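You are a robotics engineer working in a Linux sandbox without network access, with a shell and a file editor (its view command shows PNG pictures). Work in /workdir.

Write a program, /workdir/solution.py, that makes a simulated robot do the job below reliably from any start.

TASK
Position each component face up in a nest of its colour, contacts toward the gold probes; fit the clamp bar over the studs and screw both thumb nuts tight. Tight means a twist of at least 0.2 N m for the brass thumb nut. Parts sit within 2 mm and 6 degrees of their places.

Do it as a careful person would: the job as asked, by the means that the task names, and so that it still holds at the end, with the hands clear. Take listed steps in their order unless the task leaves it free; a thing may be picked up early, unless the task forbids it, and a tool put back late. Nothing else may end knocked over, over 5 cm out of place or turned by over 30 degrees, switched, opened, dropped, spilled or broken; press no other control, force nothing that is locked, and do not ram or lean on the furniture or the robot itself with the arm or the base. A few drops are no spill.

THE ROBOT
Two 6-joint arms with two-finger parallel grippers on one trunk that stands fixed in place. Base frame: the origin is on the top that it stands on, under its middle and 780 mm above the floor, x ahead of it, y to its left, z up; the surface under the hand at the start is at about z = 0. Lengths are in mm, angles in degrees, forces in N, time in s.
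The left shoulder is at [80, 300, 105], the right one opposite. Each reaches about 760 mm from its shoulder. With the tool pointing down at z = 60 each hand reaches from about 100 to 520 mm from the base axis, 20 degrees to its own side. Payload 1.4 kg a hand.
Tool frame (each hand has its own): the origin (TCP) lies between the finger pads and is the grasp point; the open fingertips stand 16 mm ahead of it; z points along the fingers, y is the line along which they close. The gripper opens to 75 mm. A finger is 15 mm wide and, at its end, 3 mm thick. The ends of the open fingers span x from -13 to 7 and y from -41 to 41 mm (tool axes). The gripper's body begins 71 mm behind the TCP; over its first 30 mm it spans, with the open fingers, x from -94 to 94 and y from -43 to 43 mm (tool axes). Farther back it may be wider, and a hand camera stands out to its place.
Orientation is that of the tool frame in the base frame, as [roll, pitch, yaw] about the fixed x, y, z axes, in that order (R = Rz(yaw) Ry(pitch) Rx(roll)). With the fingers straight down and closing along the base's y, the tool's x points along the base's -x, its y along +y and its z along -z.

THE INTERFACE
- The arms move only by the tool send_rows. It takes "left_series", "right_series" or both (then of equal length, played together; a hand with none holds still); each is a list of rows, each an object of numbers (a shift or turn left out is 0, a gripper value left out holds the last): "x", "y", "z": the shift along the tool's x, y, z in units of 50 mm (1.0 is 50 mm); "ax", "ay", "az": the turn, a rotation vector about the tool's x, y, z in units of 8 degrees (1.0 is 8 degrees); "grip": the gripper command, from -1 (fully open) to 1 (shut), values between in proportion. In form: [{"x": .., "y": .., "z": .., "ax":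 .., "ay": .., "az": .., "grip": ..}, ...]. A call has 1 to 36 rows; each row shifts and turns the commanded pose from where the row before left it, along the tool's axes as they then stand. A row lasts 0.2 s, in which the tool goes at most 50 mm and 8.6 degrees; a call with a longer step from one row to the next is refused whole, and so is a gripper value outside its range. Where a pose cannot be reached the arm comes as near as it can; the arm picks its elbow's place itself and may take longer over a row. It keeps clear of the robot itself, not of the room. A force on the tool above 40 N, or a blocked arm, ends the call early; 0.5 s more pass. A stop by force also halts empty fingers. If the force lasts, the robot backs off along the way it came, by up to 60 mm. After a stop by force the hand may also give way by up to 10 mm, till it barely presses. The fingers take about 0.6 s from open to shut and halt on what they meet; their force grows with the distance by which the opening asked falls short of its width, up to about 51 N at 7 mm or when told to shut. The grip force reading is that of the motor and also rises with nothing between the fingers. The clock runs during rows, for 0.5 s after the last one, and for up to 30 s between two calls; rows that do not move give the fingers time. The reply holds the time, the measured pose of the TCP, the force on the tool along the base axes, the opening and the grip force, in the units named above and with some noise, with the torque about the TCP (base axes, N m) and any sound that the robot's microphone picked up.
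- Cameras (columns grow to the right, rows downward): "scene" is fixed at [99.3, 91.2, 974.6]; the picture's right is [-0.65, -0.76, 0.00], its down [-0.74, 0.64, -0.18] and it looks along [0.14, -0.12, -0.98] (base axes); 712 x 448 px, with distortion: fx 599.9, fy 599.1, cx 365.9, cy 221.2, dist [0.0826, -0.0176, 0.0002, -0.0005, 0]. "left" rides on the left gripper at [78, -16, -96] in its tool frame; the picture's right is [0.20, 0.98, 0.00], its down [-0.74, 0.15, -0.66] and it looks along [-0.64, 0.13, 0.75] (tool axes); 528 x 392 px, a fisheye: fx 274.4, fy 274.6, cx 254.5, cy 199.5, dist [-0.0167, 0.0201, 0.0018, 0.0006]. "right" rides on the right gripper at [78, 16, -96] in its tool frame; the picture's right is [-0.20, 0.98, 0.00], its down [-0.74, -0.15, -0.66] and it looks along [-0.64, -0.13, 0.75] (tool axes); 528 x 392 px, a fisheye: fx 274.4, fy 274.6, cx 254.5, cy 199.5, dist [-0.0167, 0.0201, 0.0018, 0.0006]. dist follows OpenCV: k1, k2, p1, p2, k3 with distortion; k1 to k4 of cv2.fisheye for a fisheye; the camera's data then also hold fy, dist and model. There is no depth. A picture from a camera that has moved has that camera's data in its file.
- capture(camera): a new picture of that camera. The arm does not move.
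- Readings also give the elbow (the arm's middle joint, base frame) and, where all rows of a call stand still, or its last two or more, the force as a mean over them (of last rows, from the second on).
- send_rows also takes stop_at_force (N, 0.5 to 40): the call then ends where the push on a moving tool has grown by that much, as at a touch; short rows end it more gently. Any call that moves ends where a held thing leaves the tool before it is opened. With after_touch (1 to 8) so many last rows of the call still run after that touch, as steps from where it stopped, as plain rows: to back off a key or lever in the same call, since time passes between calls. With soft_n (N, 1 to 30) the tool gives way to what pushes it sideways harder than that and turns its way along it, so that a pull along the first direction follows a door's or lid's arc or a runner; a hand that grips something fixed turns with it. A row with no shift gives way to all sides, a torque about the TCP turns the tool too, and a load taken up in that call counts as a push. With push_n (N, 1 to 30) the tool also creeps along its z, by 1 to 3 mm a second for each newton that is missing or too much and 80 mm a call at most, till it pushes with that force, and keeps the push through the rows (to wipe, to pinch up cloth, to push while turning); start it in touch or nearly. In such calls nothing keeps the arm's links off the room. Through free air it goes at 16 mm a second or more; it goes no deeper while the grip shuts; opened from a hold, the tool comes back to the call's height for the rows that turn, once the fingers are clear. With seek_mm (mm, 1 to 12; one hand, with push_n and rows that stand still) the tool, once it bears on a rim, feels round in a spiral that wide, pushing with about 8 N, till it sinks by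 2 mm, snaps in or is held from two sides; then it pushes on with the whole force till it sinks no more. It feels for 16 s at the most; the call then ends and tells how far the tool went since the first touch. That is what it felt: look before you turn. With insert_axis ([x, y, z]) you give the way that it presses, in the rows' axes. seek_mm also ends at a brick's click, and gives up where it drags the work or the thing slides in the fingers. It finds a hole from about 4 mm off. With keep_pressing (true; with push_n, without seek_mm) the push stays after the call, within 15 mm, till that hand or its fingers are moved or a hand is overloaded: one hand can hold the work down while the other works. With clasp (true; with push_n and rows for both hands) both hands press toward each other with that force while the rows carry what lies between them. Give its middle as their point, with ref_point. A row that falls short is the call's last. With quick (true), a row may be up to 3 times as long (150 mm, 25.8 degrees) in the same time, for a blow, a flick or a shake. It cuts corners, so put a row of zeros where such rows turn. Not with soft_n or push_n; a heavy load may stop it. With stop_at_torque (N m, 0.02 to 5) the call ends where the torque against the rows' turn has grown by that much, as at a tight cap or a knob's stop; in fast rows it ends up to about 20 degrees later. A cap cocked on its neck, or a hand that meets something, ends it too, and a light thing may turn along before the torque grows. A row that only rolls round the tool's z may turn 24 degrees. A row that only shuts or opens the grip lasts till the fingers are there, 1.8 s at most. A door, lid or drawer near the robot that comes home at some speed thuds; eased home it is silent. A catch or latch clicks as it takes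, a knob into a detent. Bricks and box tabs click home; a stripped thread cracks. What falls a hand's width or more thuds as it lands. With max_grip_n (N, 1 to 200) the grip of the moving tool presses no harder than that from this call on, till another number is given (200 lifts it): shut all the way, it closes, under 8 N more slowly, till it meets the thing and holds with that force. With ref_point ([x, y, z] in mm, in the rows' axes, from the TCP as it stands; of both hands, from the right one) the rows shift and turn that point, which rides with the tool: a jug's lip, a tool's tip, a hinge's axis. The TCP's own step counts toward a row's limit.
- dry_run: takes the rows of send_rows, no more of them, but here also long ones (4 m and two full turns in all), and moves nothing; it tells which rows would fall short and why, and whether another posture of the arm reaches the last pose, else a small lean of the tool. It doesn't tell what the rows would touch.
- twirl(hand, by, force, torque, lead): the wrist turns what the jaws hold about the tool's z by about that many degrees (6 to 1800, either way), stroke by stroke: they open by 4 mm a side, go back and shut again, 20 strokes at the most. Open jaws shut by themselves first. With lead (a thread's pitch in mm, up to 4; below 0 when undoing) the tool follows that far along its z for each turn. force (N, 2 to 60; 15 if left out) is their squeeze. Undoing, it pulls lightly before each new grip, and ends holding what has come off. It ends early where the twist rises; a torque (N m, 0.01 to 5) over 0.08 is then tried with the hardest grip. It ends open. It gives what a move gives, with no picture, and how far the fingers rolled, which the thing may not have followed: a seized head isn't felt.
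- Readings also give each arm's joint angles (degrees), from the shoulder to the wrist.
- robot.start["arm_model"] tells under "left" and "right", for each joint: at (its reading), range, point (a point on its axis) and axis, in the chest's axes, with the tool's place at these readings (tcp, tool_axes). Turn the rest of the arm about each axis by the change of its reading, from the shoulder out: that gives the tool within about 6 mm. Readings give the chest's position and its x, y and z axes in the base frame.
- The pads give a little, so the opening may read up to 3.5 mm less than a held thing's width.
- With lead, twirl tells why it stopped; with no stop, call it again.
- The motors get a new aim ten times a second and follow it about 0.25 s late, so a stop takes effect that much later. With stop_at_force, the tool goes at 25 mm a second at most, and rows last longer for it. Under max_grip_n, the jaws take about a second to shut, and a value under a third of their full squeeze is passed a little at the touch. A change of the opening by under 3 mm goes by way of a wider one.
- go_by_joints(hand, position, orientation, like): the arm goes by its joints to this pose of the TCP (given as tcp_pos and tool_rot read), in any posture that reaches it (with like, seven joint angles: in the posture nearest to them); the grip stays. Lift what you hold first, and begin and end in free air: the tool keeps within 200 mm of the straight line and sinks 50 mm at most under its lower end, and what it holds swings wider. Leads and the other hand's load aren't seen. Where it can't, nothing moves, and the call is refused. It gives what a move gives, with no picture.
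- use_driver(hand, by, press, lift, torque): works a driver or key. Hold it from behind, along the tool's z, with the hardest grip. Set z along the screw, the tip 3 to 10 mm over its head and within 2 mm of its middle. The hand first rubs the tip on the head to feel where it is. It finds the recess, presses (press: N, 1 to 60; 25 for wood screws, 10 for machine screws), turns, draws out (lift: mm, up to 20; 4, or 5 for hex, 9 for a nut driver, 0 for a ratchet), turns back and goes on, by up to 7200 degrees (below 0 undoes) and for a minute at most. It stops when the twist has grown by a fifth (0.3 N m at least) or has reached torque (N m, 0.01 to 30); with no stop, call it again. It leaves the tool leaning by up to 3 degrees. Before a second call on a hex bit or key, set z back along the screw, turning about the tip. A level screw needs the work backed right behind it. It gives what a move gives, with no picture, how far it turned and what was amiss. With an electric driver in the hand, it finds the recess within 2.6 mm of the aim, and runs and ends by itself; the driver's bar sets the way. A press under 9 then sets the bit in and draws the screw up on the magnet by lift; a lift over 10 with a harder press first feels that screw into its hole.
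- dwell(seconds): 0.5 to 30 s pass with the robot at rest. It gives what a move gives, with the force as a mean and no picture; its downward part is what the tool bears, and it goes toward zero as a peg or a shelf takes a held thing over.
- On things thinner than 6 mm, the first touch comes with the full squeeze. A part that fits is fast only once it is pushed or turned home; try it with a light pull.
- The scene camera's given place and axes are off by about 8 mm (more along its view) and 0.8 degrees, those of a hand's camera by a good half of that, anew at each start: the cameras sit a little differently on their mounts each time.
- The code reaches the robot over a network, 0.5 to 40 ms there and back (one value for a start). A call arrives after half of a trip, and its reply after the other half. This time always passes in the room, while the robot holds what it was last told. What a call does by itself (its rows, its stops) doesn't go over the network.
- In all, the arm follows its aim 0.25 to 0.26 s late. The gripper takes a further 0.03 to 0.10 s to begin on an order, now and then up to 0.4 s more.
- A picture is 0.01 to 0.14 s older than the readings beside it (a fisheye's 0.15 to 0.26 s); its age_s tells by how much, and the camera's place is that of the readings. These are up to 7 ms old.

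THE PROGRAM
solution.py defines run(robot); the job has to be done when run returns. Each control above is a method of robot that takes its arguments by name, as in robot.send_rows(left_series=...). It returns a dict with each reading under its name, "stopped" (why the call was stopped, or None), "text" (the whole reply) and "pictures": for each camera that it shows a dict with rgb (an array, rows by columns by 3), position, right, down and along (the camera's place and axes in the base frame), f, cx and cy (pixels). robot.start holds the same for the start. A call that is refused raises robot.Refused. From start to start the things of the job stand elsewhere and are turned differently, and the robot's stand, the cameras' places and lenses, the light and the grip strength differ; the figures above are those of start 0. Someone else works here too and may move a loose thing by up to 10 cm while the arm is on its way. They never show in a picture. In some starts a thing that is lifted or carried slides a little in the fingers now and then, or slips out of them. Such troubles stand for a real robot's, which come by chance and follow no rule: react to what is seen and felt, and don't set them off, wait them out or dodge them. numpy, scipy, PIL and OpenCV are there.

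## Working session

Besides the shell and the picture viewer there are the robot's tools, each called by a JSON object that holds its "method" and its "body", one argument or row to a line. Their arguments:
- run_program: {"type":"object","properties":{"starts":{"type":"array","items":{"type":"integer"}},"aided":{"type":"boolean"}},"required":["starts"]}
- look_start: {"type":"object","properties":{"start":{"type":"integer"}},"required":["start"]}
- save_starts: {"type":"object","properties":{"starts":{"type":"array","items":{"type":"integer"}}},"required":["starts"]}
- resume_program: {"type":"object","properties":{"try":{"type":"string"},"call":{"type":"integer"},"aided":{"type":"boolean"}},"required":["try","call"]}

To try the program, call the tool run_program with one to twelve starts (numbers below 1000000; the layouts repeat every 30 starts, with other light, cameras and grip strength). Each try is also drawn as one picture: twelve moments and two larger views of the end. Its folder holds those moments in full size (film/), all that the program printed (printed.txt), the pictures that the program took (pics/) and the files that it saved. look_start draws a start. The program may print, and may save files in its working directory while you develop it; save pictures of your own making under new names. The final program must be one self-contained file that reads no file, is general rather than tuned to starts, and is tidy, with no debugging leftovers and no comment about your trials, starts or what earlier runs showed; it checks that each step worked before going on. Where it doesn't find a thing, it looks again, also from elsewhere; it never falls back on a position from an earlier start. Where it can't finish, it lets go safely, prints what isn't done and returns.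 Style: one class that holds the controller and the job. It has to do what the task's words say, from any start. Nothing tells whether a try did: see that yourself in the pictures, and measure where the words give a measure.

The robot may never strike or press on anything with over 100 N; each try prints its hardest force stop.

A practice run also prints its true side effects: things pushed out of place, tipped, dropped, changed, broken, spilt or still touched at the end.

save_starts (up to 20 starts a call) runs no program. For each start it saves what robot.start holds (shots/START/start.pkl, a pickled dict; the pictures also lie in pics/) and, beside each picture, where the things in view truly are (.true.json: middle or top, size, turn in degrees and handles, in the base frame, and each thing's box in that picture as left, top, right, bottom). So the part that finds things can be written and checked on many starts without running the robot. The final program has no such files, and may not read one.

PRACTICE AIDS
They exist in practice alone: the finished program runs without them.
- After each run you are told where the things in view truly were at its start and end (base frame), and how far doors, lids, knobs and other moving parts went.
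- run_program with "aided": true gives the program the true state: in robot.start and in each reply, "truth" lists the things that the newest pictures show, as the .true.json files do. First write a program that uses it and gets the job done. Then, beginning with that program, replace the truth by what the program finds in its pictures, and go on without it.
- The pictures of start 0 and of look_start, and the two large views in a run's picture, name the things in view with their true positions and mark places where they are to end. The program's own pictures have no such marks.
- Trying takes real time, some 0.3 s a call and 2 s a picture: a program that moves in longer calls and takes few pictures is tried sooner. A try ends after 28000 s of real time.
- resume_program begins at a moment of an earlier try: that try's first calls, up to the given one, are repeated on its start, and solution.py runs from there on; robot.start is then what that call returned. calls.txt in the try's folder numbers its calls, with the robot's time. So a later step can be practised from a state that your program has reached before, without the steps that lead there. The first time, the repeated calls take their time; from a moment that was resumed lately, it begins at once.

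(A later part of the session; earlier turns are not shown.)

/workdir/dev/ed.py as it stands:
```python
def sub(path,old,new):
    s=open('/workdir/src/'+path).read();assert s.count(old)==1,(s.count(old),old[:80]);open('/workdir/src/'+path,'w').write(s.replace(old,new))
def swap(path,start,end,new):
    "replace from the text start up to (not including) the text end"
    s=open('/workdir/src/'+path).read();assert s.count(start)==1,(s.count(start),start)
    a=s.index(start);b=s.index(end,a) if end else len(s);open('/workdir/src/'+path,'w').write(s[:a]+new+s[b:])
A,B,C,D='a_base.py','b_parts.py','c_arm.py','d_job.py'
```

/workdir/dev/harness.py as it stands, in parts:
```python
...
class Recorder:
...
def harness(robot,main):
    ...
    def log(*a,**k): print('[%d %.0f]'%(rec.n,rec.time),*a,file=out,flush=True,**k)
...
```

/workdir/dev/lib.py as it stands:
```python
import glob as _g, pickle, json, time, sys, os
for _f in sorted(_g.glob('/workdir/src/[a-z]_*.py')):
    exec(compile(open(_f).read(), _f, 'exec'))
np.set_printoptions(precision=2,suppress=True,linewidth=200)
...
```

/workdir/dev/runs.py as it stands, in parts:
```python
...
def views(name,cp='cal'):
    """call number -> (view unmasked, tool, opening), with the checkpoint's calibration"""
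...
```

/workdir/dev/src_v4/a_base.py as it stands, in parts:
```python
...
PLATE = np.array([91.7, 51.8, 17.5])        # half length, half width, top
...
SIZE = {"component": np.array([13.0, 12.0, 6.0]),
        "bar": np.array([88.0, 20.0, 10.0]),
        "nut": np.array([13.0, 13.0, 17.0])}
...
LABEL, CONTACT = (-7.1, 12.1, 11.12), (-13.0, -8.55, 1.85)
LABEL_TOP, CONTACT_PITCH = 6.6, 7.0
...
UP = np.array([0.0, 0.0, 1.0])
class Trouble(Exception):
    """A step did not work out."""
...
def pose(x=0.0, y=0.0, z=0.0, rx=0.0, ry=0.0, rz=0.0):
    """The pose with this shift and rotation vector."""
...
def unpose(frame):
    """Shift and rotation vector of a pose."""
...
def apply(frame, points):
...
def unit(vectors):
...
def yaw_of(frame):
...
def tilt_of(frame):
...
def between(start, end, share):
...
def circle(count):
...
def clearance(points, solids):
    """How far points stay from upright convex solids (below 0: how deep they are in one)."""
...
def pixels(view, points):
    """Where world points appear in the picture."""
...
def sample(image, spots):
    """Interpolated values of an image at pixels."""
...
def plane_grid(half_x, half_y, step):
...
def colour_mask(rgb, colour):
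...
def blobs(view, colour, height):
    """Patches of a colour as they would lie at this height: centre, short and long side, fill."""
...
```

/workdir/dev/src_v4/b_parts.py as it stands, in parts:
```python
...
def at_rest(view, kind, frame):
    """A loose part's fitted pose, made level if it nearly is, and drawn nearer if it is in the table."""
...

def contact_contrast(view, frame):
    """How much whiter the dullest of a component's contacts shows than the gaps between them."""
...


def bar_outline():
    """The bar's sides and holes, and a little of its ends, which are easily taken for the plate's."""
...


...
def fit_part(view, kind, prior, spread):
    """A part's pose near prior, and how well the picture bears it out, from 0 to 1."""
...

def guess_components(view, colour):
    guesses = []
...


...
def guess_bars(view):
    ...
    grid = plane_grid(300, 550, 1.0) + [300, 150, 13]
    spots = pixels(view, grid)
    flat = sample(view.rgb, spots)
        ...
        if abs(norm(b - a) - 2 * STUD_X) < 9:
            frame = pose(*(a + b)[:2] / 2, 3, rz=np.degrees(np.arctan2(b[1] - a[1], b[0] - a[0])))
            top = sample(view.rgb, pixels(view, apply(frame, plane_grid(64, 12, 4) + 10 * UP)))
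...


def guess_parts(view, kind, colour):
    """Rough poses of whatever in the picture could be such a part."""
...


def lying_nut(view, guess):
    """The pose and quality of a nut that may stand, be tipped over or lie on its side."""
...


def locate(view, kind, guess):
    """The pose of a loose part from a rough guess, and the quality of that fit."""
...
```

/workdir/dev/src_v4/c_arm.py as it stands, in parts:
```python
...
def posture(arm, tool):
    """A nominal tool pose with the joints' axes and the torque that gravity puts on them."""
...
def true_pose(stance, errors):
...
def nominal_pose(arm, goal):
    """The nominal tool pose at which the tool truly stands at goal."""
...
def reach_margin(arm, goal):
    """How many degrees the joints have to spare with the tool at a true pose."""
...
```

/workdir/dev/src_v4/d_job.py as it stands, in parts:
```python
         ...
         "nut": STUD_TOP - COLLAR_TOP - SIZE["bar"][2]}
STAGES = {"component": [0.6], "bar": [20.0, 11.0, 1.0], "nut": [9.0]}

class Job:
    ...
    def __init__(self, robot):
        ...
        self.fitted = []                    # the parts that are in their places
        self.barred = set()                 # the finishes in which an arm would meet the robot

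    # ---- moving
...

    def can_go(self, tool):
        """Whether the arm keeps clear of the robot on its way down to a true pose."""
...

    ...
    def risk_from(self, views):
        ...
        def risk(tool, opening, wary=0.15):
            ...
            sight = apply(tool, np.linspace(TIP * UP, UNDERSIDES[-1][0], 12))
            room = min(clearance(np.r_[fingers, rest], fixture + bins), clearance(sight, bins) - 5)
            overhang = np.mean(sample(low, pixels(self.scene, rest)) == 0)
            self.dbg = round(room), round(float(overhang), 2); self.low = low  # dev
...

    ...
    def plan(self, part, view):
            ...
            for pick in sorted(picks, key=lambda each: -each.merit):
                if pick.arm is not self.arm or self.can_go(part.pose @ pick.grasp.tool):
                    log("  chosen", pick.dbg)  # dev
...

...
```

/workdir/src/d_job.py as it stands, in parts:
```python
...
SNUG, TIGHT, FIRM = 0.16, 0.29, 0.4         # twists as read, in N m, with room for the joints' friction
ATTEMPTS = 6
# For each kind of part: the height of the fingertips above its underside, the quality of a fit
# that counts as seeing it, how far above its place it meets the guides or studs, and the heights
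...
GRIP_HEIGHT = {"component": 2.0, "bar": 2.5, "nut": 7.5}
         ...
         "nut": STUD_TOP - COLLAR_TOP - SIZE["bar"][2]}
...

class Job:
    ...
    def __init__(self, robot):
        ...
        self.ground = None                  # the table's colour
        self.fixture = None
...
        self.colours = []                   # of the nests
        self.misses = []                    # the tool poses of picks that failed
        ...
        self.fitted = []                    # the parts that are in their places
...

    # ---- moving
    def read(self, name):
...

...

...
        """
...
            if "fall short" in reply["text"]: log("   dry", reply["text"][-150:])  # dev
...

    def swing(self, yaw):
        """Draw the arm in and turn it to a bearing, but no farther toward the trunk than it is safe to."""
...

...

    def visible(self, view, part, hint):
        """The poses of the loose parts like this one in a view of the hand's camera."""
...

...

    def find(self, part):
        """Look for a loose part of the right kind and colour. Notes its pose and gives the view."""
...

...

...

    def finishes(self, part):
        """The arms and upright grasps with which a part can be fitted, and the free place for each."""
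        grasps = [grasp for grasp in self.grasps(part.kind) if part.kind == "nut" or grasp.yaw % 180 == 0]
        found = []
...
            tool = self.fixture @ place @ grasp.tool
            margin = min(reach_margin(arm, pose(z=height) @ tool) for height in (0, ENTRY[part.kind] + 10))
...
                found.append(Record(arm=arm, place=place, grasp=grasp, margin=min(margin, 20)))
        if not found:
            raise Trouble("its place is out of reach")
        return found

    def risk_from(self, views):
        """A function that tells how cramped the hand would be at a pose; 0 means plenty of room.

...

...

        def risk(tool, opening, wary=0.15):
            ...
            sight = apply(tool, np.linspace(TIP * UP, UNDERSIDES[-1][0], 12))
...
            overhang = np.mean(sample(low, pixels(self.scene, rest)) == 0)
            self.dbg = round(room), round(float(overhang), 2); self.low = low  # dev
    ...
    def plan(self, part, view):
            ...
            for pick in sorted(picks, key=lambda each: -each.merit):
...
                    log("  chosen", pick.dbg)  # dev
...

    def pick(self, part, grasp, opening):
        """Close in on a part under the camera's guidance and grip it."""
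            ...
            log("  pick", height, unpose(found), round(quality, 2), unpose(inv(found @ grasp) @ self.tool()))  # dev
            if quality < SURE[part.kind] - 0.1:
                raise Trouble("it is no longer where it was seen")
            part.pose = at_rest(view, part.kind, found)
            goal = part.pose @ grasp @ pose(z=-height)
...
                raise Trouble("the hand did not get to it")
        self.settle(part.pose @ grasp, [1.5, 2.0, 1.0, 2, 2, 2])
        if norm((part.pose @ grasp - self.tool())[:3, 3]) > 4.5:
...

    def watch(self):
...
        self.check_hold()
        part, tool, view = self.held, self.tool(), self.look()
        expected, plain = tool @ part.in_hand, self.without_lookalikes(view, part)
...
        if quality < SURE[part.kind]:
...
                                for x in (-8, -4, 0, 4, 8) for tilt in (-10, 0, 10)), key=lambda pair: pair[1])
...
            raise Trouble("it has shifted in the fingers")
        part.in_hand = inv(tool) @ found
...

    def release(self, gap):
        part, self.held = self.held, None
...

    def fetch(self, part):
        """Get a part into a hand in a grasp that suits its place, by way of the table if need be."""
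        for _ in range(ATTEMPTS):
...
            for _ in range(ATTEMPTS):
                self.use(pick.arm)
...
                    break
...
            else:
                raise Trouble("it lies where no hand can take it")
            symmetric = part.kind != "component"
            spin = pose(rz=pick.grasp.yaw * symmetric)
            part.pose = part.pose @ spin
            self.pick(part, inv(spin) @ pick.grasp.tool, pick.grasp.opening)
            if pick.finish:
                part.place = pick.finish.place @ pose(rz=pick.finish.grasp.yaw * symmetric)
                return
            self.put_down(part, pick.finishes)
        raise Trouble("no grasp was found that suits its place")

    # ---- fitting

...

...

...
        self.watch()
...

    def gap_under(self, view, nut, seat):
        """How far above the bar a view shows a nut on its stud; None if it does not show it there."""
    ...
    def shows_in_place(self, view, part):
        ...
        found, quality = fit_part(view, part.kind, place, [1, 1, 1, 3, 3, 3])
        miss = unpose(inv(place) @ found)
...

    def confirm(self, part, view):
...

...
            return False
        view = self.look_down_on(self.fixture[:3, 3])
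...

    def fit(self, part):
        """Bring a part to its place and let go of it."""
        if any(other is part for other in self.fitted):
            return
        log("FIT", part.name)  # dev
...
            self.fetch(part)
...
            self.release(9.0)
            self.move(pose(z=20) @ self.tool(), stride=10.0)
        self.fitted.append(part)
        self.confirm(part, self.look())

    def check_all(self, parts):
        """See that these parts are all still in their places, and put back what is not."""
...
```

View /workdir/dev/v.png

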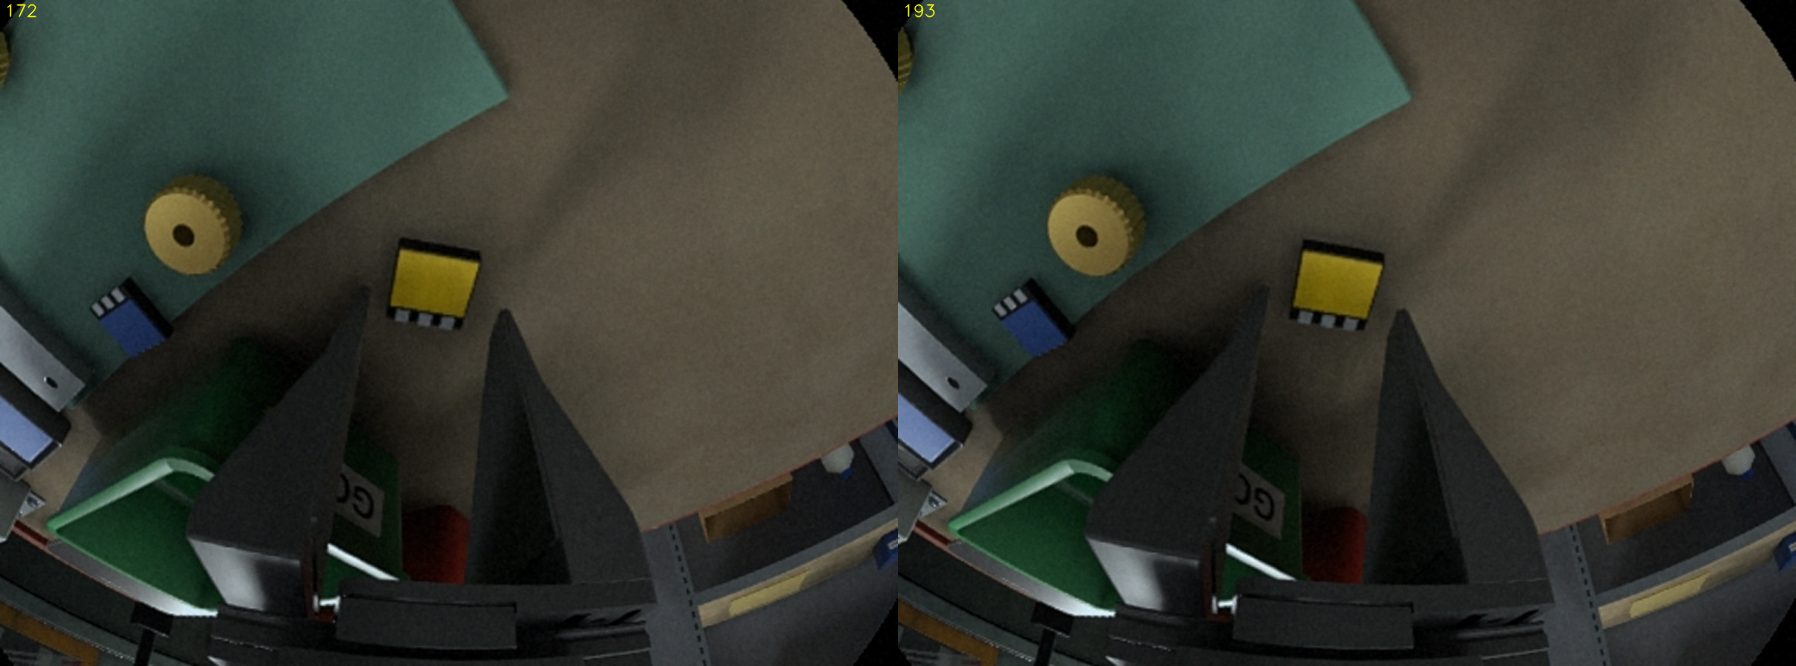

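```bash
cd /workdir; W=200 dev/lg 023_start15 78 86 'cand\|lookout\|guesses\|fixture\|cal \['; cd dev; cat > e.py <<'EOF'
from ed import *
sub(D,'''# For each kind of part: the height of the fingertips above its underside, the quality of a fit
# that counts as seeing it, how far above its place it meets the guides or studs, and the heights
# above its place down to which it is pressed in turn.''','''# For each kind of part: the height of the fingertips above its underside, the quality of a fit
# that counts as seeing it, how far above its place it meets the guides or studs, and the heights
# above its place below which it is pressed in turn.''')
sub(D,'''STAGES = {"component": [0.6], "bar": [20.0, 11.0, 1.0], "nut": [9.0]}''','''STAGES = {"component": [1.3], "bar": [21.0, 12.0, 2.0], "nut": [10.0]}''')
sub(D,'''        self.fixture = None
        self.colours = []  ''','''        self.fixture = None
        self.seen = None                    # the fixture as the hand that holds a part last saw it
        self.colours = []  ''')
sub(D,'''        self.barred = set()                 # the finishes in which an arm would meet the robot
''','''        self.verdicts = {}                  # whether an arm could go to a tool pose
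''')
swap(D,'    def can_go(self, tool):','    def swing(','''    def can_go(self, tool, arm=None):
        """Whether an arm keeps clear of the robot on its way down to a true pose.

        For the arm that is not at work, only what was refused before is ruled out.
        """
        arm = arm or self.arm
        key = (arm.hand, tool.round(1).tobytes())
        if arm is self.arm:
            way = self.route(self.hover(tool)) + [nominal_pose(arm, tool)]
            reply = self.robot.dry_run(**{arm.hand + "_series": self.rows(way, 500, 60)})
            if "fall short" in reply["text"]: log("   dry", reply["text"][-150:])  # dev
            self.verdicts[key] = "fall short" not in reply["text"]
        return self.verdicts.get(key, True)

''')
swap(D,'    def finishes(self, part):','    def risk_from(','''    def free_places(self, part):
        return [place for place in part.places
                if all(norm((place - other.place)[:3, 3]) > 1 for other in self.fitted)]

    def finishes(self, part):
        """The arms and upright grasps with which a part can be fitted, and the free place for each."""
        grasps = [grasp for grasp in self.grasps(part.kind) if part.kind == "nut" or grasp.yaw % 180 == 0]
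        found = []
        for arm, place, grasp in itertools.product(self.arms, self.free_places(part), grasps):
            tool = self.fixture @ place @ grasp.tool
            margin = min(reach_margin(arm, pose(z=height) @ tool) for height in (0, ENTRY[part.kind] + 10))
            if margin > 3 and self.can_go(tool, arm):
                found.append(Record(arm=arm, place=place, grasp=grasp, margin=min(margin, 20)))
        if not found:
            raise Trouble("its place is out of reach")
        return found

''')
sub(D,'''            room = min(clearance(np.r_[fingers, rest], fixture + bins), clearance(sight, bins) - 5)
''','''            room = min(clearance(np.r_[fingers, rest], fixture), clearance(np.r_[fingers, rest, sight], bins) - 10)
''')
sub(D,'''                if pick.arm is not self.arm or self.can_go(part.pose @ pick.grasp.tool):''','''                if self.can_go(part.pose @ pick.grasp.tool, pick.arm):''')
sub(D,'''            if quality < SURE[part.kind]:
                raise Trouble("it is no longer where it was seen")
            part.pose = at_rest(view, part.kind, found)
            if not self.nudge(part.pose @ grasp @ pose(z=-height), stride=20.0):
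                raise Trouble("the hand did not get to it")
''','''            if quality < SURE[part.kind] - 0.1:
                raise Trouble("it is no longer where it was seen")
            part.pose = at_rest(view, part.kind, found)
            goal = part.pose @ grasp @ pose(z=-height)
            if not self.nudge(goal, stride=20.0) or (self.tool() - goal)[2, 3] > 9:
                raise Trouble("the hand did not get to it")
''')
swap(D,'    def watch(self):','    def release(','''    def watch(self):
        """See in one picture how the part sits in the hand and where the fixture is."""
        self.check_hold()
        part, tool, view = self.held, self.tool(), self.look()
        expected, plain = tool @ part.in_hand, self.without_lookalikes(view, part)
        # One picture tells too little of a component's depth and tilt in the fingers.
        spread = [3, 0.5, 0.02, 0.02, 0.02, 0.2] if part.kind == "component" else [3, 0.5, 3, 0.5, 6, 0.5]
        found, quality = fit_part(plain, part.kind, expected, spread)
        first = quality  # dev
        if quality < SURE[part.kind]:
            slid, better = max((fit_part(plain, part.kind, expected @ pose(x, 0, -2, ry=tilt), [3, 1, 3, 2, 6, 2])
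                                for x in (-8, -4, 0, 4, 8) for tilt in (-10, 0, 10)), key=lambda pair: pair[1])
            if better > quality + 0.1:
                found, quality = slid, better
        log("   in hand", unpose(inv(expected) @ found), round(first, 3), round(quality, 3), self.read("gripper_width"))  # dev
        if quality < SURE[part.kind] - 0.15:
            raise Trouble("it has shifted in the fingers")
        part.in_hand = inv(tool) @ found
        self.seen = self.seen_fixture(view)

''')
swap(D,'    def fetch(self, part):','    def gap_under(','''    def fetch(self, part):
        """Get a part into a hand in a grasp that suits its place, by way of the table if need be."""
        for _ in range(ATTEMPTS):
            view = self.find(part)
            pick = self.plan(part, view)
            for _ in range(ATTEMPTS):
                self.use(pick.arm)
                if self.can_go(part.pose @ pick.grasp.tool):
                    break
                pick = self.plan(part, view)
            else:
                raise Trouble("it lies where no hand can take it")
            symmetric = part.kind != "component"
            spin = pose(rz=pick.grasp.yaw * symmetric)
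            part.pose = part.pose @ spin
            self.pick(part, inv(spin) @ pick.grasp.tool, pick.grasp.opening)
            if pick.finish:
                part.place = pick.finish.place @ pose(rz=pick.finish.grasp.yaw * symmetric)
                return
            self.put_down(part, pick.finishes)
        raise Trouble("no grasp was found that suits its place")

    # ---- fitting

    def over_place(self, height, x=0.0, y=0.0):
        """The tool pose that has the held part at this offset from its place."""
        return self.seen @ self.held.place @ pose(x, y, height) @ inv(self.held.in_hand)

    def offset(self):
        """How far the held part is from its place, along that place's axes."""
        return (inv(self.seen @ self.held.place) @ self.tool() @ self.held.in_hand)[:3, 3]

    def feel_depth(self):
        """Rest the held component on top of the guides, which tells how deep it sits in the fingers."""
        part, entry = self.held, ENTRY["component"]
        self.move(self.over_place(entry + 6, 3.5, 3.0), stride=20.0)
        self.nudge(self.over_place(entry - 7, 3.5, 3.0), stride=4.0)
        self.watch()
        sight = unit((self.arm.mount - part.in_hand)[:3, 3])
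        log("    felt", self.offset(), self.read("ft_force"), truth(self))  # dev
        part.in_hand = pose(*sight * np.clip(self.offset()[2] - entry, -5, 7) / sight[2]) @ part.in_hand

    def jiggle(self, way):
        """Twist and tap the held part where it bears on a rim, while urging it along a way."""
        part = self.held
        start, twist = self.arm.command @ part.in_hand, np.degrees(0.8 / SIZE[part.kind][0])
        steps = [pose(*way * (0.5 + count / 6), 4 * (count % 2 == 0), rz=twist * (-1) ** count) for count in range(6)]
        self.play([start @ step @ inv(part.in_hand) for step in np.repeat([*steps, pose(*way / 2)], 2, 0)])

    def press_below(self, height, aim, watched):
        """Press the held part toward its place. Tells whether it came below a height over that place."""
        self.nudge(self.over_place(height - 5.5, aim), stride=4.0)
        for count in range(3):
            if count:
                lack = [aim, 0] - self.offset()[:2]
                log("  JIGGLE")  # dev
                self.jiggle(np.clip(lack, -3, 3) + 1.5 * unit(lack))
            if watched:
                self.watch()
            log("    at", self.offset(), self.read("ft_force"), truth(self))  # dev
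            if self.offset()[2] < height:
                return True
        return False

    def insert(self):
        """Lower the held part into its place, trying again while it catches on the rim."""
        kind, self.seen = self.held.kind, self.fixture
        entry, stages = ENTRY[kind], STAGES[kind]
        self.travel(self.over_place(entry + 10))
        self.watch()
        for aim in np.array([0, 0, 0.8, -0.8]) + 0.3 * (kind == "component"):
            log("  AIM", aim)  # dev
            if 180 - tilt_of(self.over_place(0)) > MOST_LEAN:
                raise Trouble("it sits too far askew in the fingers")
            if kind == "component":
                self.feel_depth()
            if not self.move(self.over_place(entry + 9), stride=20.0):
                raise Trouble("the hand did not get to its place")
            for above in (6.0, 3.5, 1.5):
                if above > 3:
                    self.watch()
                self.nudge(self.over_place(entry + above, aim))
            if all(self.press_below(stage, aim, stage == stages[0]) for stage in stages):
                return
        raise Trouble("it does not go into its place")

''')
sub(D,'''        miss = unpose(inv(place) @ found)
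        log("  check", part.name, miss, round(quality, 2))  # dev
        return quality > SURE[part.kind] and np.all(np.abs(miss) < [2, 2, 2.5, 4.5, 4.5, 5])
''','''        miss = unpose(inv(place) @ found)
        # A component that rides on the guides lies to one side and is raised on that side.
        riding = np.abs(miss[:2] / 1.5 + [-miss[4] / 7, miss[3] / 7]).max() * (part.kind == "component")
        log("  check", part.name, miss, round(quality, 2), round(riding, 2), truth(self, part))  # dev
        return quality > SURE[part.kind] - 0.05 and riding < 1.1 and np.all(np.abs(miss) < [2, 2, 2.5, 4.5, 4.5, 5])
''')
swap(D,'    def fit(self, part):','    def check_all(','''    def fell_into_place(self, part):
        """Whether a part that left the fingers over the fixture sits in one of its free places."""
        if part.pose is None or norm((part.pose - self.fixture)[:2, 3]) > 120:
            return False
        view = self.look_down_on(self.fixture[:3, 3])
        return any(self.shows_in_place(view, part) for part.place in self.free_places(part))

    def fit(self, part):
        """Bring a part to its place and let go of it."""
        if any(other is part for other in self.fitted):
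            return
        log("FIT", part.name)  # dev
        if not self.fell_into_place(part):
            self.fetch(part)
            self.insert()
            self.release(9.0)
            self.move(pose(z=20) @ self.tool(), stride=10.0)
        self.fitted.append(part)
        self.confirm(part, self.look())

''')
EOF
python3 e.py; cat >> lib.py <<'EOF'
def truth(job,part=None):
    part=part or job.held;T=[t for t in job.reading.get('truth',[]) if part.name in t['name']]
    at=(job.fixture@part.place)[:2,3]
    T=[t for t in T if norm(t['centre'][:2]-at)<28]
    return 'T'+' '.join('%d/%d'%(t['centre'][2],t['tilt']) for t in T)
EOF
```

```text
[82 103] mount [  78.64   17.96 -100.59  -29.65  -36.42   96.95] 0.9076923076923077
[82 103] errors right 8 [-8.61  2.19 -0.15 -0.03 -0.02  0.04  0.94 -0.3  -0.03 -1.71  2.82 -0.29  0.    0.02  0.05  0.08  0.32  0.03 -0.02  0.35  0.93 -0.01 -0.05 -0.03] [0.77 0.7  0.5  0.25 0.17 0.37
[82 103] CHECKPOINT cal
[85 111]   pick 20.0 [329.81 106.15  -2.46   0.14   0.25 150.77] 0.76 [  1.82  -0.71 -80.4    6.22   0.68   1.47]
[85 111] TROUBLE seating a yellow component it is no longer where it was seen
```

```bash
cd /workdir/dev; cat > e.py <<'EOF'
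from ed import *
sub(D,'''        return any(self.shows_in_place(view, part) for part.place in self.free_places(part))
''','''        for place in self.free_places(part):
            part.place = place
            if self.shows_in_place(view, part):
                return True
        return False
''')
sub(D,'''        if part.pose is None or norm((part.pose - self.fixture)[:2, 3]) > 120:
            return False
''','''        if part.pose is None or not self.at_fixture(part.pose):
            return False
''')
swap(D,'    def visible(self, view, part, hint):','    def find(self, part):','''    def at_fixture(self, frame, margin=0.0):
        """Whether a pose lies over the fixture's plate or within a margin of it."""
        return np.all(np.abs(apply(inv(self.fixture), frame[:3, 3])[:2]) < PLATE[:2] + margin)

    def visible(self, view, part, hint):
        """The poses of the loose parts like this one in a view of the hand's camera."""
        view, length = self.without_lookalikes(view, part), SIZE[part.kind][0]
        guesses = [hint]
        for height in LEVELS if self.at_fixture(hint, 3 * length) else LEVELS[:1]:
            below = pose(*hint[:2, 3], height, rz=yaw_of(hint))
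            guesses += [guess for guess in guess_parts(view, part.kind, part.colour, height) + [below]
                        if height == LEVELS[0] or self.at_fixture(guess, length)]
        fits = [locate(view, part.kind, guess) for guess in guesses if norm((guess - view.pose)[:2, 3]) < 220]
        known, found = [self.fixture @ other.place for other in self.fitted if other.kind == part.kind], []
        for frame, quality in sorted(fits, key=lambda pair: -pair[1]):
            if quality > 0.5: log("   cand", unpose(frame), round(quality, 2))  # dev
            spots = pixels(view, [each[:3, 3] for each in [frame] + known + found])
            if quality > SURE[part.kind] and np.all(norm(spots[1:] - spots[0], axis=1) > 18):
                found.append(at_rest(view, part.kind, frame))
        return found

    def lookouts(self, part):
        """Poses worth a look for a part: where it was last, what the scene shows, then everywhere."""
        on_fixture = [self.fixture @ pose(x) for x in (-45, 45)]
        if part.pose is not None:
            yield from [part.pose] + (on_fixture if self.at_fixture(part.pose, 30) else [])
        for fresh in (False, True):
            if fresh:
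                self.look_at_scene()
            guesses = [fit_part(self.scene, part.kind, guess, [4, 4, 1, 1, 1, 8])
                       for guess in guess_parts(self.scene, part.kind, part.colour, LEVELS[0])
                       if not self.at_fixture(guess)]
            log("  scene guesses", [(g[:2, 3].round().tolist(), round(float(q), 2)) for g, q in guesses])  # dev
            for guess, quality in sorted(guesses, key=lambda pair: -pair[1]):
                if quality > (0.3 if fresh else 0.6):
                    yield guess
        yield from on_fixture
        for x, y in itertools.product((330, 180), range(-200, 601, 160)):
            yield pose(x, y)

''')
sub(D,'''ATTEMPTS = 6
''','''LEVELS = (2.0, 19.0, 31.0, 43.0, 55.0)      # at which a loose part may lie: on the table, on the fixture
ATTEMPTS = 6
''')
swap(D,'    def pick(self, part, grasp, opening):','            goal = part.pose @ grasp @ pose(z=-height)','''    def track(self, part):
        """Update the pose of a loose part from a new view."""
        view, fits = self.without_lookalikes(self.look(), part), []
        for shift in [np.zeros(3), *circle(6) * 6]:
            fits.append(fit_part(view, part.kind, pose(*shift) @ part.pose, [4, 4, 1.5, 1, 1, 3]))
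            if fits[-1][1] > SURE[part.kind]:
                break
        found, quality = max(fits, key=lambda pair: pair[1])
        log("  pick", len(fits), unpose(found), round(quality, 2))  # dev
        if quality < SURE[part.kind] - 0.1:
            raise Trouble("it is no longer where it was seen")
        part.pose = at_rest(view, part.kind, found)

    def pick(self, part, grasp, opening):
        """Close in on a part under the camera's guidance and grip it."""
        self.misses.append(part.pose @ grasp)
        self.travel(part.pose @ grasp, opening=opening)
        above = SIZE[part.kind][2] - GRIP_HEIGHT[part.kind]
        for height in (above + 16, above + 2, 0.0):
            self.track(part)
''')
swap(B,'def contact_contrast(view, frame):','def bar_outline():','''def contact_contrast(view, frame, shifts=(0, 0, 0)):
    """How much whiter the dullest of a component's contacts shows than the gaps between them.

    With several shifts of the pose, it gives a value for each.
    """
    points = apply(frame, [[np.mean(CONTACT[:2]), y * CONTACT_PITCH, LABEL_TOP] for y in (-1, 0, 1, -0.5, 0.5)])
    white = sample(view.rgb, pixels(view, np.expand_dims(shifts, -2) + points)).min(-1)
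    return white[..., :3].min(-1) - white[..., 3:].mean(-1)


''')
swap(B,'def guess_components(view, colour):','    spots = pixels(view, grid)','''def guess_components(view, colour, height):
    """Poses with the label on a patch of its colour, which on the fixture may merge with a nest."""
    guesses, mask = [], colour_mask(view.rgb, colour)
    for blob in blobs(view, colour, height + LABEL_TOP):
        if blob.short < 13 or blob.long > (29 if height < PLATE[2] else 90):
            continue
        play = blob.long // 2 - 8 if blob.long > 29 else 0
        middles = plane_grid(play, play, 1.5).reshape(-1, 3) + [*blob.centre, height]
        if play:
            middles = middles[sample(mask, pixels(view, middles[:, None] + circle(8) * 7 + LABEL_TOP * UP)).all(1)]
        turns = [pose(rz=yaw) @ pose(-np.mean(LABEL[:2])) for yaw in range(0, 360, 5) if len(middles)]
        contrast = np.array([contact_contrast(view, turn, middles) for turn in turns])
        while np.isfinite(contrast).any():
            turn, middle = np.unravel_index(contrast.argmax(), contrast.shape)
            if not play or contrast.max() > 0.05:
                guesses.append(pose(*middles[middle]) @ turns[turn])
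            contrast[:, norm(middles - middles[middle], axis=1) < 15] = -np.inf
    return guesses


def guess_nuts(view, height):
    return [pose(*blob.centre, height) for blob in blobs(view, "brass", height + 13)
            if 17 < blob.short and blob.long < 45]


def guess_bars(view, height):
    """Poses at which two dark spots on plain grey lie as far apart as the bar's holes."""
    grid = plane_grid(300, 550, 1.0) + [300, 150, height + SIZE["bar"][2]]
''')
sub(B,'''pose(*(a + b)[:2] / 2, 3, rz''','''pose(*(a + b)[:2] / 2, height, rz''')
swap(B,'def guess_parts(view, kind, colour):','def lying_nut(','''def guess_parts(view, kind, colour, height):
    """Rough poses of whatever in the picture could be such a part lying at this height."""
    if kind == "component":
        return guess_components(view, colour, height)
    return guess_bars(view, height) if kind == "bar" else guess_nuts(view, height)


''')
EOF
python3 e.py; cat > drops.py <<'EOF'
import sys
sys.path.insert(0,'/workdir/dev')
from harness import *
import random
def dropper(chance,most,only_components=False):
    "practice hook: lets go of the held part now and then, in free air"
    class Dropper(lib.Job):
        count={}
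        def play(s,poses,stride=30.0,opening=None,**options):
            p=s.held
            if p and opening is None and not getattr(s,'busy',False) and stride>5 and len(poses)!=14:
                z=[(lib.true_pose(lib.posture(s.arm,f),s.arm.errors)@p.in_hand)[2,3] for f in (s.arm.command,poses[-1])]
                if min(z)>30 and s.count.get(p.kind,0)<most[p.kind] and random.random()<chance[p.kind]*(2.5 if len(poses)>2 else 1):
                    s.count[p.kind]=s.count.get(p.kind,0)+1;s.busy=True
                    k=random.randrange(len(poses)//2,len(poses));way=[s.arm.command]+list(poses)
                    super().play(way[1:k+1]+[lib.between(way[k],way[k+1],random.random())],stride)
                    lib.log('DROP',p.name,lib.unpose(lib.inv(s.fixture)@s.tool()@p.in_hand)[:3].round())
                    s.jaws(2*lib.SIZE[p.kind][1]+6);s.jaws(0.0);s.busy=False
                    lib.log('  fell',[(t['centre'],t['tilt']) for t in s.reading.get('truth',[]) if p.name in t['name']])
                    return False
            return super().play(poses,stride,opening,**options)
        def steps(s):
            return super().steps()[:7 if only_components else None]
    return lambda robot:Dropper(robot).run()
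EOF
cat > ../solution.py <<'EOF'
import sys
sys.path.insert(0,'/workdir/dev')
from drops import *
def run(robot): harness(robot,dropper(dict(component=0.06),dict(component=3),True))
EOF
sed -i 's/"FIT|TROUBLE/"DROP|FIT|TROUBLE/; s/s\/AIM .\*\/A\/;/s\/AIM .*\/A\/; s\/JIGGLE\/J\/;/' sm
python3 - <<'EOF'
import lib,runs,time
from lib import *
j,V=runs.views('023_start15','s288');lib.log=lambda *a:print(*a)
red=Record(kind='component',colour='red',name='red component',pose=None)
j.fitted=[p for p in j.fitted if p.colour!='red']
for n in (494,496,587,589,200,288):
    t=time.time();f=j.visible(V[n].view,red,j.fixture);print(n,[unpose(inv(j.fixture)@x) for x in f],round(time.time()-t,1))
EOF
```

```text
   cand [304.46 -62.63  28.57  -5.99  -0.66   1.5 ] 0.96
   cand [304.69 -63.28  27.62  -6.51  -1.37   1.66] 0.96
   cand [304.13 -61.2   30.53  -4.1   -0.15   1.37] 0.95
   cand [ 255.62   22.65   27.07  -28.83   -5.12 -177.18] 0.88
   cand [ 259.74   22.52   36.57   10.04  -16.99 -176.11] 0.87
   cand [ 260.21   22.74   38.4    12.95  -16.01 -176.11] 0.87
   cand [302.79 -52.33  43.1    2.95   0.4    1.37] 0.86
   cand [ 306.01  -45.34   30.64    0.25   -4.81 -166.8 ] 0.66
494 [array([-45.65, -22.5 ,  28.57,  -5.2 ,   4.18, -88.54]), array([ 39.74,  26.14,  27.07,  17.07, -11.95,  89.4 ])] 2.3
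   cand [259.05  26.07  24.42   6.18   3.36 179.16] 0.93
   cand [257.95  25.1   27.1    9.96   3.7  179.05] 0.92
   cand [ 256.31   22.81   32.43  -11.8    -6.15 -179.02] 0.9
   cand [303.27 -59.85  31.04  -6.75   1.01   1.71] 0.9
   cand [304.55 -59.94  29.06  -6.08   0.17   2.97] 0.9
   cand [301.86 -59.61  33.21  -6.75   1.91   1.38] 0.89
496 [array([43.15, 22.71, 24.42,  4.78, -1.42, 89.11]), array([-42.87, -21.31,  31.04,  -4.49,   6.08, -88.31])] 1.9
   cand [303.93 -60.66  25.9   -2.11  -1.97   0.34] 0.93
   cand [ 257.69   23.58   24.59   -8.57    2.17 -179.1 ] 0.93
   cand [ 257.     23.98   26.45  -10.44    2.67 -178.73] 0.93
   cand [304.76 -61.73  24.53  -2.65  -2.06   0.27] 0.93
   cand [301.4  -57.67  29.87  -0.65  -0.73  -0.2 ] 0.92
   cand [ 253.67   25.16   35.49  -20.33    2.46 -177.4 ] 0.89
587 [array([-43.68, -21.97,  25.9 ,   0.  ,   0.  , -89.76]), array([40.67, 24.06, 24.59,  3.21, -5.41, 90.46])] 2.0
   cand [ 256.14   24.43   28.3   -11.57    4.91 -178.87] 0.91
   cand [ 256.03   25.66   30.27   -9.91    5.46 -178.62] 0.91
   cand [ 254.91   29.04   35.83  -11.42    7.2  -178.56] 0.91
   cand [303.13 -60.04  26.6    0.3   -1.87   1.03] 0.88
   cand [299.31 -50.12  35.35   2.56  -0.67   0.05] 0.85
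   cand [297.12 -44.22  40.72   3.54   0.05   0.13] 0.79
589 [array([41.52, 25.61, 28.3 ,  3.34, -8.29, 90.4 ]), array([-43.06, -21.17,  26.6 ,   0.  ,   0.  , -89.11])] 1.6
   cand [ 257.82   25.7    25.63   -8.17   -0.26 -179.56] 0.91
   cand [259.03  27.27  23.72   6.56   1.58 178.18] 0.91
   cand [260.6   29.29  21.12   5.07   1.05 178.19] 0.91
   cand [262.44  31.05  18.21   2.47   1.   179.15] 0.9
   cand [264.7   33.95  14.59  -0.3    1.12 178.86] 0.89
   cand [207.98 135.23   5.06  -2.42  -2.61  21.25] 0.82
   cand [305.85 -61.97  28.07  17.     1.49 116.75] 0.67
   cand [285.62 -66.71  45.63   8.61  20.17 153.81] 0.64
200 [array([42.79, 23.93, 25.63,  4.22, -3.97, 90.05])] 2.2
   cand [ 256.32   26.36   24.34   -7.21    5.24 -178.54] 0.93
   cand [207.63 139.57   2.65  -1.17  -0.73  23.41] 0.92
   cand [ 256.08   26.17   25.21   -8.33    3.52 -178.31] 0.92
   cand [284.7  -40.74  46.63   0.14  -1.   -46.54] 0.7
   cand [300.87 -52.85  36.71   1.42  -7.09 120.11] 0.6
288 [array([43.46, 25.43, 24.34,  0.99, -6.29, 91.02]), array([156.78,  73.85,   2.65,   0.  ,   0.  , -66.72])] 3.1
```

{"method": "run_program", "body": {
  "starts": [15,18,7,10],
  "aided": true
}}

```text
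start 15: the program ran to its end; ended at 654 s after 536 calls; force stops 0; side effects: none; picture: runs/024_start15/film.png
truly, at the start (base frame, mm): test fixture middle [285.0, -18.0, 28.0], turned -90.0 degrees; red component middle [212.0, 138.0, 7.0], turned -66.0 degrees; blue component middle [277.0, 276.0, 7.0], turned 7.0 degrees; yellow component middle [227.0, 242.0, 7.0], turned -104.0 degrees; blue component middle [392.0, 32.0, 3.0], turned 66.0 degrees; yellow component middle [334.0, 104.0, 7.0], turned 59.0 degrees; red component middle [320.0, 156.0, 7.0], turned 36.0 degrees; clamp bar middle [390.0, 198.0, 9.0], turned -90.0 degrees; brass thumb nut middle [257.0, 147.0, 13.0], turned 84.0 degrees; brass thumb nut middle [337.0, 207.0, 13.0], turned 93.0 degrees; finished component middle [401.0, -325.0, 27.0], turned -90.0 degrees; finished component middle [358.0, -325.0, 27.0], turned -89.0 degrees; finished component middle [444.0, -324.0, 27.0], turned -90.0 degrees; finished component middle [401.0, -358.0, 27.0], turned -89.0 degrees; finished component middle [444.0, -357.0, 27.0], turned -89.0 degrees; finished component middle [401.0, -358.0, 10.0], turned -92.0 degrees
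truly, at the end (base frame, mm): test fixture middle [285.0, -18.0, 28.0], turned -90.0 degrees; red component middle [307.0, -60.0, 29.0], turned -90.0 degrees; blue component middle [308.0, 24.0, 29.0], turned -90.0 degrees; yellow component middle [262.0, -60.0, 29.0], turned 90.0 degrees; blue component middle [262.0, -18.0, 29.0], turned 90.0 degrees; yellow component middle [308.0, -18.0, 29.0], turned -90.0 degrees; red component middle [262.0, 24.0, 29.0], turned 90.0 degrees; clamp bar middle [390.0, 198.0, 9.0], turned -90.0 degrees; brass thumb nut middle [257.0, 147.0, 13.0], turned 84.0 degrees; brass thumb nut middle [337.0, 207.0, 13.0], turned 93.0 degrees; hex key middle [225.0, -590.0, 3.0], turned -75.0 degrees; finished component middle [315.0, -391.0, 10.0], turned -89.0 degrees; upper front blister tray middle [337.0, -391.0, 26.0], turned -90.0 degrees; reject bin middle [360.0, 490.0, 30.0], turned -90.0 degrees; blister tray middle [337.0, -391.0, 9.0], turned -90.0 degrees; finished component middle [358.0, -391.0, 27.0], turned -88.0 degrees
truly, parts that move: first near bristle tuft turns from 0 (shut) to 50 (open) degrees: 0 at the start, 0 to 0 on the way, 0 at the end; first near bristle tips slides from 0 (shut) to 28 (open) mm: -0 at the start, -0 to -0 on the way, -0 at the end; second near bristle tuft turns from 0 (shut) to 50 (open) degrees: -0 at the start, -0 to -0 on the way, -0 at the end; first left bristle tuft turns from 0 (shut) to 50 (open) degrees: 0 at the start, 0 to 0 on the way, 0 at the end; first left bristle tips slides from 0 (shut) to 28 (open) mm: -0 at the start, -0 to -0 on the way, -0 at the end; second near bristle tips slides from 0 (shut) to 28 (open) mm: -0 at the start, -0 to -0 on the way, -0 at the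 end
seating a red component: it is not in the fingers
seating a blue component: it is not in the fingers
seating a blue component: it is not in the fingers
seating a blue component: the blue component does not sit in its place
seating a yellow component: it does not go into its place
Done.

start 18: the program ran to its end; ended at 722 s after 654 calls; force stops 0; side effects: none; picture: runs/024_start18/film.png
truly, at the start (base frame, mm): test fixture middle [310.0, 48.0, 28.0], turned -4.0 degrees; red component middle [259.0, 237.0, 7.0], turned 27.0 degrees; blue component middle [217.0, 397.0, 3.0], turned -175.0 degrees; yellow component middle [284.0, 298.0, 7.0], turned -162.0 degrees; blue component middle [272.0, 190.0, 7.0], turned -102.0 degrees; yellow component middle [224.0, 307.0, 7.0], turned -70.0 degrees; red component middle [254.0, 353.0, 6.0], turned -18.0 degrees; clamp bar middle [390.0, 248.0, 9.0], turned -90.0 degrees; brass thumb nut middle [326.0, 230.0, 13.0], turned 81.0 degrees; brass thumb nut middle [330.0, 177.0, 13.0], turned 31.0 degrees; finished component middle [401.0, -308.0, 27.0], turned -89.0 degrees; finished component middle [401.0, -275.0, 27.0], turned -90.0 degrees; finished component middle [358.0, -275.0, 27.0], turned -89.0 degrees; finished component middle [444.0, -307.0, 27.0], turned -89.0 degrees; finished component middle [444.0, -274.0, 27.0], turned -90.0 degrees; finished component middle [358.0, -341.0, 27.0], turned -88.0 degrees
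truly, at the end (base frame, mm): test fixture middle [310.0, 48.0, 28.0], turned -4.0 degrees; red component middle [354.0, 68.0, 29.0], turned -4.0 degrees; blue component middle [270.0, 74.0, 29.0], turned -5.0 degrees; yellow component middle [350.0, 22.0, 29.0], turned 176.0 degrees; blue component middle [309.0, 26.0, 29.0], turned 176.0 degrees; yellow component middle [312.0, 71.0, 29.0], turned -4.0 degrees; red component middle [267.0, 29.0, 29.0], turned 176.0 degrees; clamp bar middle [390.0, 248.0, 9.0], turned -90.0 degrees; brass thumb nut middle [326.0, 230.0, 13.0], turned 81.0 degrees; brass thumb nut middle [330.0, 177.0, 13.0], turned 31.0 degrees; hex key middle [225.0, -540.0, 3.0], turned -75.0 degrees; finished component middle [315.0, -341.0, 10.0], turned -89.0 degrees; upper front blister tray middle [337.0, -341.0, 26.0], turned -90.0 degrees; pliers middle [217.0, -731.0, 8.0], turned -86.0 degrees; blister tray middle [337.0, -341.0, 9.0], turned -90.0 degrees; reject bin middle [360.0, 540.0, 30.0], turned -90.0 degrees
truly, parts that move: first near bristle tuft turns from 0 (shut) to 50 (open) degrees: 0 at the start, 0 to 0 on the way, 0 at the end; first left bristle tuft turns from 0 (shut) to 50 (open) degrees: 0 at the start, 0 to 0 on the way, 0 at the end; parts scale tare button slides from 0 (shut) to 2 (open) mm: -0 at the start, -0 to -0 on the way, -0 at the end; first left bristle tips slides from 0 (shut) to 28 (open) mm: -0 at the start, -0 to -0 on the way, -0 at the end
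seating a red component: it is not in the fingers
seating a red component: it does not go into its place
seating a red component: it is not in the fingers
seating a yellow component: it is not in the fingers
seating a red component: it does not go into its place
Done.

start 7: the program ran to its end; ended at 228 s after 264 calls; force stops 0; side effects: none; picture: runs/024_start7/film.png
truly, at the start (base frame, mm): test fixture middle [228.0, -89.0, 28.0], turned 126.0 degrees; red component middle [207.0, 50.0, 7.0], turned -148.0 degrees; blue component middle [187.0, 221.0, 7.0], turned -54.0 degrees; yellow component middle [170.0, 276.0, 3.0], turned -33.0 degrees; blue component middle [284.0, 76.0, 7.0], turned -63.0 degrees; yellow component middle [293.0, 196.0, 7.0], turned -14.0 degrees; red component middle [220.0, 148.0, 7.0], turned 122.0 degrees; clamp bar middle [340.0, 148.0, 9.0], turned -90.0 degrees; brass thumb nut middle [435.0, 102.0, 9.0], turned 167.0 degrees; brass thumb nut middle [289.0, 143.0, 13.0], turned -24.0 degrees; finished component middle [308.0, -375.0, 27.0], turned -89.0 degrees; second near bristle tuft middle [414.0, -238.0, 115.0], turned to -0.0 degrees (shut 0.0, open 50.0); second near bristle tips middle [414.0, -238.0, 147.0], slid to -0.0 (shut 0.0, open 28.0); finished component middle [351.0, -375.0, 27.0], turned -90.0 degrees; parts scale tare button middle [464.0, 345.0, 19.0], slid to -0.0 (shut 0.0, open 2.0); good bin middle [310.0, 310.0, 30.0], turned -88.0 degrees
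truly, at the end (base frame, mm): test fixture middle [228.0, -89.0, 28.0], turned 126.0 degrees; red component middle [207.0, 50.0, 7.0], turned -148.0 degrees; blue component middle [187.0, 221.0, 7.0], turned -54.0 degrees; yellow component middle [170.0, 276.0, 3.0], turned -33.0 degrees; blue component middle [284.0, 76.0, 7.0], turned -63.0 degrees; yellow component middle [293.0, 196.0, 7.0], turned -14.0 degrees; red component middle [185.0, -69.0, 29.0], turned 126.0 degrees; clamp bar middle [340.0, 148.0, 9.0], turned -90.0 degrees; brass thumb nut middle [435.0, 102.0, 9.0], turned 167.0 degrees; brass thumb nut middle [289.0, 143.0, 13.0], turned -24.0 degrees; finished component middle [265.0, -441.0, 10.0], turned -89.0 degrees; upper front blister tray middle [287.0, -441.0, 26.0], turned -90.0 degrees; blister tray middle [287.0, -441.0, 9.0], turned -90.0 degrees; finished component middle [308.0, -441.0, 27.0], turned -88.0 degrees; finished component middle [308.0, -375.0, 27.0], turned -89.0 degrees; hex key middle [175.0, -640.0, 3.0], turned -75.0 degrees
truly, parts that move: second near bristle tuft turns from 0 (shut) to 50 (open) degrees: -0 at the start, -0 to -0 on the way, -0 at the end; second near bristle tips slides from 0 (shut) to 28 (open) mm: -0 at the start, -0 to -0 on the way, -0 at the end; parts scale tare button slides from 0 (shut) to 2 (open) mm: -0 at the start, -0 to -0 on the way, -0 at the end; first near bristle tuft turns from 0 (shut) to 50 (open) degrees: 0 at the start, 0 to 0 on the way, 0 at the end; first near bristle tips slides from 0 (shut) to 28 (open) mm: -0 at the start, -0 to -0 on the way, -0 at the end; first left bristle tuft turns from 0 (shut) to 50 (open) degrees: 0 at the start, 0 to 0 on the way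, 0 at the end; first left bristle tips slides from 0 (shut) to 28 (open) mm: -0 at the start, -0 to -0 on the way, -0 at the end
seating a yellow component: the hand did not get to it
seating a yellow component: the hand did not get to it
seating a yellow component: the hand did not get to it
seating a yellow component: the hand did not get to it
seating a yellow component: the hand did not get to it
seating a yellow component: the hand did not get to it
Not done: seating a yellow component, seating a yellow component, seating a blue component, seating a blue component, seating a red component, checking the components.

start 10: the program ran to its end; ended at 951 s after 733 calls; force stops 0; side effects: none; picture: runs/024_start10/film.png
truly, at the start (base frame, mm): test fixture middle [171.0, 144.0, 29.0], turned -82.0 degrees; red component middle [162.0, 338.0, 7.0], turned -66.0 degrees; blue component middle [273.0, 481.0, 7.0], turned -8.0 degrees; yellow component middle [188.0, 407.0, 7.0], turned 46.0 degrees; blue component middle [222.0, 340.0, 7.0], turned -102.0 degrees; yellow component middle [176.0, 530.0, 3.0], turned 137.0 degrees; red component middle [323.0, 262.0, 3.0], turned -170.0 degrees; clamp bar middle [340.0, 398.0, 9.0], turned -90.0 degrees; brass thumb nut middle [238.0, 383.0, 13.0], turned -86.0 degrees; brass thumb nut middle [215.0, 472.0, 13.0], turned 0.0 degrees; air hose middle [389.0, -283.0, 82.0]; finished component middle [394.0, -256.0, 27.0], turned -91.0 degrees; finished component middle [351.0, -257.0, 27.0], turned -90.0 degrees; terminal block middle [406.0, -343.0, 7.0], turned -82.0 degrees; finished component middle [351.0, -224.0, 27.0], turned -91.0 degrees; air hose middle [487.0, -312.0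, 34.0]
truly, at the end (base frame, mm): test fixture middle [171.0, 144.0, 29.0], turned -82.0 degrees; red component middle [198.0, 105.0, 30.0], turned -82.0 degrees; blue component middle [149.0, 141.0, 29.0], turned 98.0 degrees; yellow component middle [193.0, 146.0, 29.0], turned -82.0 degrees; blue component middle [188.0, 188.0, 29.0], turned -82.0 degrees; yellow component middle [154.0, 99.0, 30.0], turned 98.0 degrees; red component middle [185.0, 189.0, 36.0], turned 128.0 degrees; clamp bar middle [340.0, 398.0, 9.0], turned -90.0 degrees; brass thumb nut middle [238.0, 383.0, 13.0], turned -86.0 degrees; brass thumb nut middle [215.0, 472.0, 13.0], turned 0.0 degrees; hex key middle [175.0, -390.0, 3.0], turned -75.0 degrees; pliers middle [167.0, -581.0, 8.0], turned -86.0 degrees; parts mat middle [250.0, 398.0, 2.0], turned -90.0 degrees; pressure knob middle [300.0, -580.0, 112.0], turned to 200.0 degrees (shut 0.0, open 280.0); good bin middle [310.0, 561.0, 30.0], turned -89.0 degrees; reject bin middle [310.0, 690.0, 30.0], turned -90.0 degrees
truly, parts that move: pressure knob turns from 0 (shut) to 280 (open) degrees: 200 at the start, 200 to 200 on the way, 200 at the end; first near bristle tuft turns from 0 (shut) to 50 (open) degrees: 0 at the start, 0 to 0 on the way, 0 at the end; first near bristle tips slides from 0 (shut) to 28 (open) mm: -0 at the start, -0 to -0 on the way, -0 at the end; second near bristle tuft turns from 0 (shut) to 50 (open) degrees: -0 at the start, -0 to -0 on the way, -0 at the end; first left bristle tuft turns from 0 (shut) to 50 (open) degrees: 0 at the start, 0 to 0 on the way, 0 at the end; first left bristle tips slides from 0 (shut) to 28 (open) mm: -0 at the start, -0 to -0 on the way, -0 at the end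; second near bristle tips slides from 0 (shut) to 28 (open) mm: -0 at the start, -0 to -0 on the way, -0 at the end; air valve turns from 0 (shut) to 90 (open) degrees: 90 at the start, 90 to 90 on the way, 90 at the end
seating a red component: it is not in the fingers
seating a blue component: it is not in the fingers
seating a red component: it is not in the fingers
seating a red component: it was not found
seating a red component: it is no longer where it was seen
seating a red component: it was not found
seating a red component: it was not found
seating a red component: it is no longer where it was seen
Not done: seating a red component, checking the components.
```

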